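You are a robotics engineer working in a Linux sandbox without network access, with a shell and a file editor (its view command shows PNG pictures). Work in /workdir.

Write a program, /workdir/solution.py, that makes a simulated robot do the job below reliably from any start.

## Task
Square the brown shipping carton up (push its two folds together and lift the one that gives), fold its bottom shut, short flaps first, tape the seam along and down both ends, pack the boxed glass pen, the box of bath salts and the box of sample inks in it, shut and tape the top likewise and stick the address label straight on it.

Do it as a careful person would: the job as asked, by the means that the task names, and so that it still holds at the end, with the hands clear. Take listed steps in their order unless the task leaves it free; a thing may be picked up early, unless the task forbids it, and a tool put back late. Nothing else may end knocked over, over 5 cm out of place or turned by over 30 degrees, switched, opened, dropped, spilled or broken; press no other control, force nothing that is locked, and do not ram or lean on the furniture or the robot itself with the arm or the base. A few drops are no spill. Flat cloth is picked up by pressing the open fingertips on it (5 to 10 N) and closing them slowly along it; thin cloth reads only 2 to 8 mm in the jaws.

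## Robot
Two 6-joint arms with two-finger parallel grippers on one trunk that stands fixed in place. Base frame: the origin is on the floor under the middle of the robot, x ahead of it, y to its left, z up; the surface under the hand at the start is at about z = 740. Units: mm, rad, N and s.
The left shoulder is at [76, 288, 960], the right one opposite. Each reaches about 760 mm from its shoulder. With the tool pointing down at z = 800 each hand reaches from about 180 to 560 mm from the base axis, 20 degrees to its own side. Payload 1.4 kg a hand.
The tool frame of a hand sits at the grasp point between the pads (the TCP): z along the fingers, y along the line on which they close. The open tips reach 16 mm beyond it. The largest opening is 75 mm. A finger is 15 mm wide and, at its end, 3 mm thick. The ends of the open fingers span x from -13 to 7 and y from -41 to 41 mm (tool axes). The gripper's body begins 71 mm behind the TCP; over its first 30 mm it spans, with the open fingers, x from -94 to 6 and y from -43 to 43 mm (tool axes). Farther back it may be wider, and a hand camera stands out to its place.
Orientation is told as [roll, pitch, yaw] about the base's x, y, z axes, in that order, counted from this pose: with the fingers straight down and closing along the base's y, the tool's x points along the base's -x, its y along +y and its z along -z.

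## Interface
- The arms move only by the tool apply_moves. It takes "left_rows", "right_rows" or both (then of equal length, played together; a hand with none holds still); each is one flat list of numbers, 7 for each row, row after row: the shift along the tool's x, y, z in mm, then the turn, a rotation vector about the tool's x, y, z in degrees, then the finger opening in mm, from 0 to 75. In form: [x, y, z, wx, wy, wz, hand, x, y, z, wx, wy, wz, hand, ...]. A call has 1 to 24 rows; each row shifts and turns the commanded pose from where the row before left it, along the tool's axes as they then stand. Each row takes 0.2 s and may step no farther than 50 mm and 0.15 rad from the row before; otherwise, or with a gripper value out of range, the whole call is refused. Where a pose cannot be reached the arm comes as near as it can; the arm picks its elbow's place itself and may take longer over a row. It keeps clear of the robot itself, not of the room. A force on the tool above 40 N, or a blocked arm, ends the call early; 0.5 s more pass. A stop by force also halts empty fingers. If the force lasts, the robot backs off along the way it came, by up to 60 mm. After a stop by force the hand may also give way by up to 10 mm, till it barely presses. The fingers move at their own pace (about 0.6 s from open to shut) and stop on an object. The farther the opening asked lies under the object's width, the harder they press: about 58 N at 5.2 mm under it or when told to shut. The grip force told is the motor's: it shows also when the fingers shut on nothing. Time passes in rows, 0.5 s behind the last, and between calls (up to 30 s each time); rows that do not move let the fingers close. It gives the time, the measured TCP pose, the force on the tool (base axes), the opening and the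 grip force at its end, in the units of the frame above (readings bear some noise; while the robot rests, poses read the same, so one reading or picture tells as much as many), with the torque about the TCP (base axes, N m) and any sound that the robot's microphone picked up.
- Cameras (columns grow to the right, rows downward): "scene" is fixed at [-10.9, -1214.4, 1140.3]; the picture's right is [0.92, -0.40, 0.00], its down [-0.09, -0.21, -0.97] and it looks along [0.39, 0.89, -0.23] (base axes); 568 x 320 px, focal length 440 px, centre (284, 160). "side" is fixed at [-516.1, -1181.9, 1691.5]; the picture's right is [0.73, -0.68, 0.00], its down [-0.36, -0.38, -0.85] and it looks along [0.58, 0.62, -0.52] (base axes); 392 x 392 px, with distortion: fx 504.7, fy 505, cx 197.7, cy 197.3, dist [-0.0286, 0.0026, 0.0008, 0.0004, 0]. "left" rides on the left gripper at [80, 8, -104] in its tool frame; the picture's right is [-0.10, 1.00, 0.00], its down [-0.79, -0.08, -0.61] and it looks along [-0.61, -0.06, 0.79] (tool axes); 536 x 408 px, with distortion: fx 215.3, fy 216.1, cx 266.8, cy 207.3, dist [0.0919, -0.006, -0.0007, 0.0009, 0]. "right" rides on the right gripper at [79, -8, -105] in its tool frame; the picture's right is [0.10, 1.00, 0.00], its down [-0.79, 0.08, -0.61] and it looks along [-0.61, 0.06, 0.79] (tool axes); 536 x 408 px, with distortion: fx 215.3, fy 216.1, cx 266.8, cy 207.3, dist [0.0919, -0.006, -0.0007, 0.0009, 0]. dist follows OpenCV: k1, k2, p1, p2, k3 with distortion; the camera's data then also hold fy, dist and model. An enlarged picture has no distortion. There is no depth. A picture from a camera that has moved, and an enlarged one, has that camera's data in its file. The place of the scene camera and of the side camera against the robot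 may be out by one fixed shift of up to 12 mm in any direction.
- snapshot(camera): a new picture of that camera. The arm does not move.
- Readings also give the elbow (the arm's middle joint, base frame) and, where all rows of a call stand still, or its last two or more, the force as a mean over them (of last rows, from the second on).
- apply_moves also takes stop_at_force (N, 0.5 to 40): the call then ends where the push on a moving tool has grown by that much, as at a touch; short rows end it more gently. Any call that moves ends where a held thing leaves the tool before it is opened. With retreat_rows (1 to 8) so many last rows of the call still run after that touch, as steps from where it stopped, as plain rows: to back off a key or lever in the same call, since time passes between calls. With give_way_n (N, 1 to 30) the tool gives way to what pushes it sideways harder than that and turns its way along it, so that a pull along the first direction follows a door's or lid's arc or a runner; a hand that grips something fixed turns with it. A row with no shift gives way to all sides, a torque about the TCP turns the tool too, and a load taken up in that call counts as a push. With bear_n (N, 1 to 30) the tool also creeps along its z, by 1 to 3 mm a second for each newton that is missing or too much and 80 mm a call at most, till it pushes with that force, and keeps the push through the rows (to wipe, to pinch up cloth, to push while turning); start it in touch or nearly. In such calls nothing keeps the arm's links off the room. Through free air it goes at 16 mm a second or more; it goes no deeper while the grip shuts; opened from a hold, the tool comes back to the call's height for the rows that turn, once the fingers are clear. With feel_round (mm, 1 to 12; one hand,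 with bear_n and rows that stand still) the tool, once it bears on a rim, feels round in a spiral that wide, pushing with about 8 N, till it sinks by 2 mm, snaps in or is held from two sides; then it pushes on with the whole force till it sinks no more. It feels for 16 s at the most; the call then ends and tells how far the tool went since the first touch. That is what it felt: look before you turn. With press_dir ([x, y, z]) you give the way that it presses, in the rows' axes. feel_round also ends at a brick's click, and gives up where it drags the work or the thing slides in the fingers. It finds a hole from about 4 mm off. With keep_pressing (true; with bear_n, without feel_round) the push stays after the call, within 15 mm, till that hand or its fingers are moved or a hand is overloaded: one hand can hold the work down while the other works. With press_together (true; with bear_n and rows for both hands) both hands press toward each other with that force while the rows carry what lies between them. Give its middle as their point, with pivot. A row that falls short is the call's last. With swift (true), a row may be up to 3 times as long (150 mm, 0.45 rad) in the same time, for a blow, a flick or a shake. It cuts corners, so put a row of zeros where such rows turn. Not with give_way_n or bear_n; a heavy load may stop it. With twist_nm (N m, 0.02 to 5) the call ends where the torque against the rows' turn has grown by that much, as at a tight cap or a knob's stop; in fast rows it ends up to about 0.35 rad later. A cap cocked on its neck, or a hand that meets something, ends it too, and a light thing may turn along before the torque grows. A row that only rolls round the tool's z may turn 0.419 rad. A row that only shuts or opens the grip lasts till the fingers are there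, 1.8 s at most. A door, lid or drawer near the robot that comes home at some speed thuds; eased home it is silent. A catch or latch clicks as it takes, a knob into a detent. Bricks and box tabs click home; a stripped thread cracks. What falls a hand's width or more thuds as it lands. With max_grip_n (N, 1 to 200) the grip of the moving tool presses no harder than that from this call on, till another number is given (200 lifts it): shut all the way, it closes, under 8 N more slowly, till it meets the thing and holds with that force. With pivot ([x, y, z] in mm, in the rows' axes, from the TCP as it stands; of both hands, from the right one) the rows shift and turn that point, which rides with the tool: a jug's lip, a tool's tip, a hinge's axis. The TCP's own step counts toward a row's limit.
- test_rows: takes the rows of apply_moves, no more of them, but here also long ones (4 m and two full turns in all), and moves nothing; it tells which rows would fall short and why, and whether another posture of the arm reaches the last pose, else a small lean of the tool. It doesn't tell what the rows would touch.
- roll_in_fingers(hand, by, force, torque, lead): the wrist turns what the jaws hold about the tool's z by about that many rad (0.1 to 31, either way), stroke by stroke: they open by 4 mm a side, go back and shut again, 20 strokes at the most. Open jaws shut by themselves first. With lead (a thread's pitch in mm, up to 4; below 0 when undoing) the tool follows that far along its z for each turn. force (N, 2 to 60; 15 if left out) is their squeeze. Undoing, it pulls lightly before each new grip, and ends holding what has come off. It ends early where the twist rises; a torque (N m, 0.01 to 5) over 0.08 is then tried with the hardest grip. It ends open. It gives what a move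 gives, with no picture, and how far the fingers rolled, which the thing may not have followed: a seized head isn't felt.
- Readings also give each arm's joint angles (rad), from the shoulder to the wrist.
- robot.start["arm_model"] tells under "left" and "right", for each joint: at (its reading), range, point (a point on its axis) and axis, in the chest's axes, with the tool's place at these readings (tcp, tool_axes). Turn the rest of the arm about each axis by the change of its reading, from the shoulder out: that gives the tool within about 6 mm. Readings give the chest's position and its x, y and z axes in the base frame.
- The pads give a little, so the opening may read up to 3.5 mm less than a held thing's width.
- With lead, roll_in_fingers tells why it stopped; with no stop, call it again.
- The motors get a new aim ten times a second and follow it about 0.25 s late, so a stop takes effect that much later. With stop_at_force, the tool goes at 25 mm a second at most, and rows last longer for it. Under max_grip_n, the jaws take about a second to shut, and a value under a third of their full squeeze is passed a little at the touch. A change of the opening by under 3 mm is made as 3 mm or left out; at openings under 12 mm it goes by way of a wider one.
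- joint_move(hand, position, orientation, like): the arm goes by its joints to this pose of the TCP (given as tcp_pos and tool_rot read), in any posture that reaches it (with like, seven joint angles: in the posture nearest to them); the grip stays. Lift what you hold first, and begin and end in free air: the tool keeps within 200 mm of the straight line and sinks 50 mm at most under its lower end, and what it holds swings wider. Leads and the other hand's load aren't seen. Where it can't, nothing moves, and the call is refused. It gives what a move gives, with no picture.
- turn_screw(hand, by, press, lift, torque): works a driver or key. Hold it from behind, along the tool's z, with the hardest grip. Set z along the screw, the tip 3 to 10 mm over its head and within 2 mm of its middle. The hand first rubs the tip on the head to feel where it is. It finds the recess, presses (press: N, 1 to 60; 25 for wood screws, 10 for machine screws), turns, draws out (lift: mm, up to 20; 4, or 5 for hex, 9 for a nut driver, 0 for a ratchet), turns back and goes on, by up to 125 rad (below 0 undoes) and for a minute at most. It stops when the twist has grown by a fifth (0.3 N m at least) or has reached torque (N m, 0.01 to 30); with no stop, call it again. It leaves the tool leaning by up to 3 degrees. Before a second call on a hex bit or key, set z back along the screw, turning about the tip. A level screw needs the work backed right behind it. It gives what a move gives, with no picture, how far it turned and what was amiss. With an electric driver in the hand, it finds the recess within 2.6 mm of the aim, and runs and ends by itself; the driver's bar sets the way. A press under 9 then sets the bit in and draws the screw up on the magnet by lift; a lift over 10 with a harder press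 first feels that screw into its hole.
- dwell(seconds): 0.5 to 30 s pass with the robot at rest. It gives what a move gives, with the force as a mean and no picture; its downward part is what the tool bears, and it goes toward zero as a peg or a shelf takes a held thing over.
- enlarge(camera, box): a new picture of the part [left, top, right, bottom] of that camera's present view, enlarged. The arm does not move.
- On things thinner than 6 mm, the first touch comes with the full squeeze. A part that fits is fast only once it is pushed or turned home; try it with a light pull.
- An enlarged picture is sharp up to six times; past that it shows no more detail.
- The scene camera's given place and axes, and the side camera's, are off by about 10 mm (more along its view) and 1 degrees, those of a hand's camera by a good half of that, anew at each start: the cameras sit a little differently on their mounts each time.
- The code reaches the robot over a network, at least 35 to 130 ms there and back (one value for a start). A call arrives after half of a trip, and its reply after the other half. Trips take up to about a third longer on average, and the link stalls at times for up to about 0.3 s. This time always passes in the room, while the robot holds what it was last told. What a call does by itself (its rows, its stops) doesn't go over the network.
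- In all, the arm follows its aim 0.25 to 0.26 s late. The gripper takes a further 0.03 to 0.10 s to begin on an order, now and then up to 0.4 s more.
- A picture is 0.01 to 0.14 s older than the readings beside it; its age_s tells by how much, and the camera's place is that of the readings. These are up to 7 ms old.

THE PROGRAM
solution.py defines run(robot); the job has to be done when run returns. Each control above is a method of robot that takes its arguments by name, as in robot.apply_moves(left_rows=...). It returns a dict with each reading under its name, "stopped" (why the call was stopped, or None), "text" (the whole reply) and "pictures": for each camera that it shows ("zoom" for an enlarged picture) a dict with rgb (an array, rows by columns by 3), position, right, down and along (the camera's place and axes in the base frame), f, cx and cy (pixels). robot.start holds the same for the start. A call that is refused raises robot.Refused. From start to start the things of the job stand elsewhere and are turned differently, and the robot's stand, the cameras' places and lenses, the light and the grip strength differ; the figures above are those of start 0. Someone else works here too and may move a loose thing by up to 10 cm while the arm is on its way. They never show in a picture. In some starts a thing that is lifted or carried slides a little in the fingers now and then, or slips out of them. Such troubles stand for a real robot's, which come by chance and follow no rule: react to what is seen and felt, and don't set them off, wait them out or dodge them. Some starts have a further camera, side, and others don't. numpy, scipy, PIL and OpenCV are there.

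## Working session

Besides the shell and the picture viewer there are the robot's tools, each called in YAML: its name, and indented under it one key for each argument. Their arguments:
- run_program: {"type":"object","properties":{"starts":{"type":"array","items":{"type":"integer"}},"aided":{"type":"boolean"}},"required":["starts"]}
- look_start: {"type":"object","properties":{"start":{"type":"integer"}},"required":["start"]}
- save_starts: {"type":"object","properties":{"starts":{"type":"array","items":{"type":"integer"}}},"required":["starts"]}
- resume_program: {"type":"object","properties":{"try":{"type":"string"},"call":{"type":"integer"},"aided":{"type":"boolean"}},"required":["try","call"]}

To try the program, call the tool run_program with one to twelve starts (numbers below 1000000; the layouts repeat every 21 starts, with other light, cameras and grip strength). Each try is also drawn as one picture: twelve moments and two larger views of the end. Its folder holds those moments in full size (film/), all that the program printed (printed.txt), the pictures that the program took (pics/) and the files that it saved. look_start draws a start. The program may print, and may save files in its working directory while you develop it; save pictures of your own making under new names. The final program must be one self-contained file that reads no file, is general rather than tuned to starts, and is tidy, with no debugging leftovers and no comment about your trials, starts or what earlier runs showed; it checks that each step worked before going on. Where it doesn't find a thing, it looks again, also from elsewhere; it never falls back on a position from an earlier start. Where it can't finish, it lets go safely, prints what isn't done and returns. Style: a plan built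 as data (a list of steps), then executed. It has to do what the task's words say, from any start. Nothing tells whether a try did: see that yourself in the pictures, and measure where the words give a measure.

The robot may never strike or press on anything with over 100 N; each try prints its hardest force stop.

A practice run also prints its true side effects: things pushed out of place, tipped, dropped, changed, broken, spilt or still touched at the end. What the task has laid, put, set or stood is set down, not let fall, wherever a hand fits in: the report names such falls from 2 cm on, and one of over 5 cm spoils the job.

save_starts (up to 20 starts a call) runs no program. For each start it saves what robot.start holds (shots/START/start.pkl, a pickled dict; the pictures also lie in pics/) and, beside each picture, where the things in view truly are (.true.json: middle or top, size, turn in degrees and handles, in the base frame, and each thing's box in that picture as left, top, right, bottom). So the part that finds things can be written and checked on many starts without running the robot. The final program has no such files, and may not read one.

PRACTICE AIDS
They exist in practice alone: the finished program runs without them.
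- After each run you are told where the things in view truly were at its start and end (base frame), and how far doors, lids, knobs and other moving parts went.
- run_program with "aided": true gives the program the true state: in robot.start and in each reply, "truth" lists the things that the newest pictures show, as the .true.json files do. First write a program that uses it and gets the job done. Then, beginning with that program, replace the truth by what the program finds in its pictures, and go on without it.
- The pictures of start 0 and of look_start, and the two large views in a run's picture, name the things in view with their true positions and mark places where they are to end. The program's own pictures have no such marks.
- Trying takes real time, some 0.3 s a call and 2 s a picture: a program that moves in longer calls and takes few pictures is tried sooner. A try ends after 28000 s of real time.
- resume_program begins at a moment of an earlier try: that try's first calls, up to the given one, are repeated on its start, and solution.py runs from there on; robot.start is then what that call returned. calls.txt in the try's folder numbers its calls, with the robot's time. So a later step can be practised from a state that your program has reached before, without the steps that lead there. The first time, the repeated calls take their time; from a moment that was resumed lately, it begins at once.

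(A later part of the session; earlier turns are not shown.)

```bash
cd /workdir && ls && wc -l src/*.py
```

```text
build.sh
dev
exp
pics
runs
shots
solution.py
src
src_old_055
src_old_056
start0
tools
   221 src/arm.py
   150 src/calib.py
   113 src/cam.py
   122 src/carrying.py
    98 src/carton.py
   146 src/fit.py
   285 src/handling.py
   378 src/job.py
   242 src/kin.py
    96 src/label.py
    61 src/packing.py
   375 src/rig.py
   220 src/sight.py
   123 src/taping.py
    94 src/things.py
  2724 total
```

```bash
cd /workdir && cat src/job.py
```

```text
# ----------------------------------------------------------------------------------------------------------------------
# The job
# ----------------------------------------------------------------------------------------------------------------------

TAPING_GRASP = gun_grasp(True, -12)
GUN_GRASPS = [gun_grasp(False, lean) for lean in (0, 10, 20, 30, 40)] + [gun_grasp(True, lean) for lean in (-24, -12, 0, 12)]
IDEAL_SITES = {SIDE: (410, -200, -5), BOTTOM: (430, -170, 3), TOP: (450, -165, 3)}
TAPING_YAW = 40
SHIFTS = sorted(np.mgrid[-105:121:15, -90:76:15].reshape(2, -1).T, key=lambda shift: np.hypot(shift[0], 1.3 * shift[1]))
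UNSEEN = [Box(pose(), [0, -1100, 0], [1200, 500, TABLE + 80]), Box(pose(), [-300, 420, 0], [1200, 600, 2000]),
          Box(pose([550, 0, TABLE], rot(Y, 22)), [0, -650, 0], [300, 20, 310])]           # kept clear of till the room is known


def shut(carton):
    return carton.folded(WALLS, carton.up, 90)


class Job:
    """For each step, a method that does it and one that tells whether it is done."""

    def __init__(self, robot):
        rig = self.rig = Rig(robot)
        self.calibration, self.sight, self.hands = Calibration(rig), Sight(rig), Handling(rig)
        self.carrying = Carrying(rig, self.sight)
        self.packing, self.taping, self.labelling = Packing(rig, self.carrying), Taping(rig, self.hands), Labelling(rig, self.hands)
        self.goods = {thing.name: thing for thing in (boxed("pen", "purple", [200, 44, 33], 1.0), boxed("bath salts", "yellow", [100, 55, 40], 2.0),
                                                      boxed("inks", "teal", [80, 52, 45], 1.5))}
        self.gun, self.label = Gun(), Label()
        self.sites, self.moved, self.packed, self.label_laid = {}, set(), set(), False
        rig.obstacles["unseen"] = UNSEEN

    def recover(self):
        """Backs the hands off, and sets down what they hold."""
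        for arm in self.rig.arms:
            self.rig.withdraw(arm)
        for arm in list(self.carrying.loads):
            self.carrying.put_back(arm)

    def see_carton(self):
        """The carton, looked at anew if it has been touched."""
        hands = self.hands
        if hands.guesses:
            hands.place_carton(self.sight.measure(hands.guesses, hands.bent))
            hands.guesses = []
        return hands.carton

    # Getting to know the place

    def find_mounts(self):
        for arm in self.rig.arms:
            if not arm.mounted and not arm.find_mount(self.rig.look(arm)):
                arm.find_mount(self.sight.scan(arm.name, (250, 600), (-400, 100)))

    def mounts_found(self):
        return all(arm.mounted for arm in self.rig.arms)

    def calibrate(self):
        rig, calibration = self.rig, self.calibration
        for arm in (rig.right, rig.left):
            calibration.add(rig.look(arm))
        for arm in (rig.right, rig.left):
            rig.park(rig.other(arm))
            for _ in range(14):
                if calibration.count(arm) >= 8:
                    break
                view = calibration.next_view(arm) if calibration.views else None
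                if view is None:
                    calibration.add(self.sight.scan(arm.name, (250, 700), (-500, 50)))
                else:
                    rig.travel(arm, view)
                    calibration.add(rig.look(arm))

    def calibrated(self):
        return all(self.calibration.count(arm) >= 7 for arm in self.rig.arms)

    def survey(self):
        sight = self.sight
        pictures = self.calibration.pictures() + [sight.scan(*area) for area in AREAS[:4]]
        carton = lying_carton(self.calibration.carton, 2)
        sight.table = table = find_table(pictures, carton.corners()[:, 0].min())
        self.rig.obstacles["room"] = room_boxes(table, first([find_board(pictures, table)], "the board with the instructions is not found"))
        for thing in [self.label, self.gun, *self.goods.values()]:
            sight.search(thing, pictures)
        self.hands.place_carton(carton)
        self.calibration.views.clear()
        del self.rig.obstacles["unseen"]

    def surveyed(self):
        return self.hands.carton is not None

    # Making room

    def plan_taping(self, carton, grasp=TAPING_GRASP):
        with self.rig.right.supposing(**load_of(self.gun, grasp), grip=self.gun.width), self.rig.without(self.gun.name):
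            return self.taping.plan(shut(carton), grasp)

    def plan_closing(self, carton):
        """How to fold the long flaps, where the seam can be taped as well; or None."""
        fold = self.hands.plan_folding(carton.folded(SHORT_WALLS, carton.up, 90), LONG_WALLS)
        return fold and self.plan_taping(carton) and fold

    def suits(self, carton):
        """Whether all can be done with the carton at its site that is to be done there."""
        hands, turned = self.hands, carton.at([*carton.site[:2], TAPING_YAW])
        if not self.sight.on_table(carton.frame[:3, 3], 90 if carton.up else 70):
            return False
        if carton.up == SIDE:
            return hands.plan_bending(carton, raising(2) + overbending(66)) and hands.plan_tumble(carton, carton.at(self.sites[BOTTOM], BOTTOM))
        return (hands.plan_tumble(carton.at(carton.site, SIDE), carton) and hands.plan_push(carton, turned)
                and hands.plan_folding(carton, SHORT_WALLS) and self.plan_closing(turned)
                and (carton.up == BOTTOM or self.labelling.plan(shut(turned), self.label.frame)))

    def choose_sites(self):
        """Chooses where the carton shall lie and stand, as if the gun and the goods were out of the way."""
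        empty = Carton(np.eye(4))
        with self.rig.without(self.gun.name, *self.goods):
            for up, carton, yaws in ((TOP, empty.folded(WALLS, BOTTOM, 90), [0]), (BOTTOM, empty, [0]), (SIDE, empty, [0, -10, 10])):
                sites = (np.add(IDEAL_SITES[up], [*shift, yaw]) for shift in SHIFTS for yaw in yaws)
                self.sites[up] = first((site for site in sites if self.suits(carton.at(site, up))), "there is no room to work in")

    def sites_chosen(self):
        return SIDE in self.sites

    def crowding(self, thing, frames):
        """For frames of a thing, by how many mm it reaches into the space that the hands need round the carton."""
        frames, balls, (xs, ys, _) = np.reshape(frames, (-1, 4, 4)), thing.balls(), np.transpose(list(self.sites.values()))
        space = Box(pose(), [-500, ys.min() - 330, 0], [xs.max() + 180, ys.max() + 300, 2000])
        centres = balls[:, :3] @ frames[:, :3, :3].transpose(0, 2, 1) + frames[:, None, :3, 3]
        return np.maximum((balls[:, 3] - space.distance(centres)).max(axis=1), 0)

    def crowding_goods(self):
        return [thing for thing in self.goods.values() if thing.name not in self.moved and self.crowding(thing, thing.frame) > 0]

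    def move_goods(self, thing, spots, costs):
        """The left hand takes a box to the best of these spots. Tells whether it can."""
        choices = np.array([(flipped, lean, roll) for flipped in (0, 1) for lean in range(-40, 41, 10) for roll in (0, -8, 8, -15, 15)])
        grasps, awkward = [box_grasp(thing, *choice) for choice in choices], np.abs(choices) @ [0, 0.05, 0.4]
        return self.carrying.move(self.rig.left, thing, grasps, awkward, spots, costs)

    def clear_goods(self):
        while self.crowding_goods():
            for thing in sorted(self.crowding_goods(), key=lambda thing: -thing.frame[1, 3]):
                spots = np.array([thing.lying(x, y, yaw) for x in range(240, 661, 30) for y in range(100, 431, 25) for yaw in range(0, 360, 30)])
                if self.move_goods(thing, spots, self.crowding(thing, spots) / 3 - spots[:, 1, 3] / 60 + thing.span(spots, X) / 60):
                    self.moved.add(thing.name)
                    break
            else:
                raise Trouble("the goods cannot be moved out of the way")

    def goods_clear(self):
        return not self.crowding_goods()

    def lay_gun_ready(self):
        """Lays the gun out of the way and so that the right hand can take it in the grasp for taping."""
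        gun, right = self.gun, self.rig.right
        spots = np.array([gun.lying(x, y, yaw) for x in range(300, 661, 30) for y in range(-800, -439, 30) for yaw in range(0, 360, 12)])
        costs = self.carrying.rate(right, gun, spots, TAPING_GRASP)[:, 0] + self.crowding(gun, spots) / 3
        if not self.carrying.move(right, gun, GUN_GRASPS, 0, spots, costs):
            raise Trouble("the tape gun cannot be laid ready")
        self.moved.add(gun.name)

    def gun_ready(self):
        gun = self.gun
        return np.isfinite(self.carrying.rate(self.rig.right, gun, gun.frame, TAPING_GRASP)) and (gun.name in self.moved or not self.crowding(gun, gun.frame))

    def return_gun(self):
        spots = [nudged(self.gun.home, [x, y, yaw]) for x in (0, -12, 12) for y in (0, -12, 12) for yaw in (0, -8, 8)]
        costs = np.array([sum(gap(spot, self.gun.home)) for spot in spots])
        if not self.carrying.move(self.rig.right, self.gun, GUN_GRASPS, 0, spots, costs):
            raise Trouble("the tape gun cannot be put back")

    def gun_returned(self):
        return self.gun.home is None or np.less(gap(self.gun.frame, self.gun.home), (28, 15)).all()

    # Squaring the carton, and turning it

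    def slide(self):
        self.hands.expect(self.hands.carton)
        carton = self.see_carton()
        goal = lying_carton(bed_of(carton.copy(corner=90).at(self.sites[SIDE])), carton.corner)
        self.hands.slide(first([self.hands.plan_slide(carton, goal)], "the hands cannot slide the carton"))

    def slid(self):
        carton = self.see_carton()
        near = np.less(gap(bed_of(carton), bed_of(carton.copy(corner=90).at(self.sites[SIDE]))), (22, 6)).all()
        return near and self.suits(lying_carton(bed_of(carton), 90))

    def bend(self, phases):
        carton = self.see_carton()
        self.hands.bend(first([self.hands.plan_bending(carton, phases(carton.corner))], "the hands cannot reach the carton's folds"))

    def open_up(self):
        if self.see_carton().corner < 8 and not self.slid():
            self.slide()
        self.bend(raising)

    def opened_up(self):
        return self.see_carton().corner > 50

    def square(self):
        self.bend(overbending if self.opened_up() else raising)

    def squared(self):
        return self.see_carton().corner > 85

    def arrange(self, planner, yaw):
        """Pushes the standing carton to its site, turned by a yaw, and gives the planner's plan for it there."""
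        for attempt in range(5):
            carton = self.see_carton()
            site = np.r_[self.sites[carton.up][:2], yaw]
            plan = (np.abs(carton.site - site) < np.multiply([20, 20, 7], 1 + attempt / 2)).all() and planner(carton)
            if plan:
                return plan
            pushes = (self.hands.plan_push(carton, carton.at(site + [*shift, 0])) for shift in SHIFTS[:13])
            self.hands.push(first(pushes, "the hands cannot turn the carton"))
        raise Trouble("the carton does not come to its site")

    def plan_tumble(self, carton, toward):
        up = carton.up + np.sign(toward - carton.up)
        goals = (carton.at(self.sites[toward] + [*shift, 0], up) for shift in SHIFTS[:13])
        return next(filter(None, (self.hands.plan_tumble(carton, goal) for goal in goals)), None)

    def turn_over(self, up):
        """Tumbles the carton by quarter turns till this end of it is uppermost."""
        for _ in range(2):
            carton, planner = self.see_carton(), partial(self.plan_tumble, toward=up)
            if carton.up == SIDE:
                self.hands.tumble(first([planner(carton)], "the hands cannot turn the carton over"))
            elif carton.up != up:
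                self.hands.tumble(self.arrange(planner, self.sites[carton.up][2]))

    def turned_over(self, up):
        return self.see_carton().up == up

    # Closing an end

    def lowest(self, walls, end):
        """The angle of the less folded of two flaps."""
        return min(self.see_carton().flaps[wall, end] for wall in walls)

    def fold_short_flaps(self, end):
        self.hands.fold(self.arrange(partial(self.hands.plan_folding, walls=SHORT_WALLS), self.sites[end][2]))

    def short_flaps_folded(self, end):
        return self.lowest(SHORT_WALLS, end) > 82

    def fold_long_flaps(self, end):
        plan = self.arrange(self.plan_closing, TAPING_YAW)
        if not self.hands.fold(plan):
            self.fold_short_flaps(end)

    def long_flaps_folded(self, end):
        return self.lowest(LONG_WALLS, end) > 40

    def tape(self, end):
        rig, gun = self.rig, self.gun
        if not self.long_flaps_folded(end):
            self.fold_long_flaps(end)
        if not self.gun_ready():
            self.lay_gun_ready()
        self.arrange(self.plan_taping, TAPING_YAW)
        self.carrying.take(rig.right, gun, TAPING_GRASP)
        for _ in range(2):
            self.carrying.regard(rig.right)
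            strip = first([self.plan_taping(self.hands.carton, gun.grasp)], "the gun cannot be drawn over the carton")
            rig.travel(rig.right, strip.start)
        self.taping.tape(strip, shut(self.hands.carton), gun.grasp)
        self.carrying.set_down(rig.right, gun.frame)

    def taped(self, end):
        return self.lowest(LONG_WALLS, end) > 80 and self.sight.taped(self.hands.carton)

    # Packing and labelling

    def pack(self, name):
        thing, right, carrying = self.goods[name], self.rig.right, self.carrying
        grasps = packing_grasps(thing)
        self.arrange(partial(self.packing.plan, thing=thing, grasp=grasps[0]), self.sites[TOP][2])
        if carrying.rate(right, thing, thing.frame, grasps).min() > 10:
            spots = [thing.lying(x, y, yaw) for x in range(240, 541, 20) for y in range(-40, 181, 20) for yaw in range(0, 360, 15)]
            if not self.move_goods(thing, spots, carrying.rate(right, thing, spots, grasps).min(axis=1)):
                raise Trouble(f"the left hand cannot pass the {name} to the right one")
        carrying.take(right, thing, grasps[carrying.rate(right, thing, thing.frame, grasps).argmin()])
        self.packing.lower(self.hands.carton, thing)
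        self.hands.expect(self.hands.carton)
        if self.sight.inside(right, thing, self.hands.carton):
            self.packed.add(name)
        else:
            self.sight.search(thing)

    def is_packed(self, name):
        return name in self.packed

    def stick_label(self):
        rig, label, labelling = self.rig, self.label, self.labelling
        if not self.label_laid:
            self.arrange(partial(labelling.plan, label=label.frame), TAPING_YAW)
            rig.park(rig.right)
            rig.watch(rig.left, label.marks(label.frame)[0].corners(), (150, 230), (55, 85))
            self.sight.relook(rig.left, label)
            plan = first([labelling.plan(self.hands.carton, label.frame)], "the label cannot be reached")
            labelling.take(plan.take)
            self.label_laid = True
            labelling.lay(plan.lay, plan.pin)
        carton = self.hands.carton
        self.hands.expect(carton)
        labelling.dab(first([labelling.plan_dabbing(carton, seam_of(carton) @ LABEL_SPOT)], "the label cannot be pressed on"))

    def labelled(self):
        if not self.label_laid:
            return False
        spot = seam_of(self.see_carton()) @ LABEL_SPOT
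        picture = self.rig.watch(self.rig.right, self.label.marks(spot)[0].corners(), (180, 260), (60, 88))
        frame = found_near(self.label, [picture], spot, 30)
        self.note("label seen", frame is not None and gap(frame, spot))
        return frame is not None and gap(frame, spot)[1] < 10

    def clear_hands(self):
        for arm in self.rig.arms:
            self.rig.park(arm)

    def hands_clear(self):
        return all(np.abs(arm.q - PARKED[arm.name]).max() < 0.3 for arm in self.rig.arms)


Step = namedtuple("Step", "name do done arguments", defaults=[()])
TRIES = 4


def closing(name, end):
    return [Step(f"fold the short flaps of the {name}", Job.fold_short_flaps, Job.short_flaps_folded, [end]),
            Step(f"fold the long flaps of the {name}", Job.fold_long_flaps, Job.long_flaps_folded, [end]),
            Step(f"tape the {name}", Job.tape, Job.taped, [end])]


TIDYING = [Step("put the tape gun back", Job.return_gun, Job.gun_returned),
           Step("take the hands clear", Job.clear_hands, Job.hands_clear)]
PLAN = [Step("find how the cameras sit on the hands", Job.find_mounts, Job.mounts_found),
        Step("find the carton and calibrate the arms on it", Job.calibrate, Job.calibrated),
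        Step("find the table and the things on it", Job.survey, Job.surveyed),
        Step("choose where to work", Job.choose_sites, Job.sites_chosen),
        Step("move the goods out of the way", Job.clear_goods, Job.goods_clear),
        Step("lay the tape gun ready", Job.lay_gun_ready, Job.gun_ready),
        Step("slide the flat carton to its site", Job.slide, Job.slid),
        Step("push the carton's folds together", Job.open_up, Job.opened_up),
        Step("square the carton", Job.square, Job.squared),
        Step("stand the carton bottom up", Job.turn_over, Job.turned_over, [BOTTOM]),
        *closing("bottom", BOTTOM),
        Step("stand the carton upright", Job.turn_over, Job.turned_over, [TOP]),
        *(Step(f"pack the {name}", Job.pack, Job.is_packed, [name]) for name in SEATS),
        *closing("top", TOP),
        Step("stick the label on", Job.stick_label, Job.labelled)]


def work(job, step):
    """Does a step until its check is passed. Tells whether it was."""
    troubled = False
    for attempt in range(TRIES + 1):
        try:
            if troubled:
                job.recover()
            troubled = False
            if step.done(job, *step.arguments):
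                return True
            if attempt < TRIES:
                step.do(job, *step.arguments)
        except Trouble as trouble:
            print(f"{step.name}: {trouble}")
            troubled = True
    return False


def run(robot):
    job, undone = Job(robot), list(PLAN)
    while undone and work(job, undone[0]):
        undone.pop(0)
    undone += [step for step in TIDYING if not work(job, step)]
    print("Not done: " + "; ".join(step.name for step in undone) if undone else "Done.")
```

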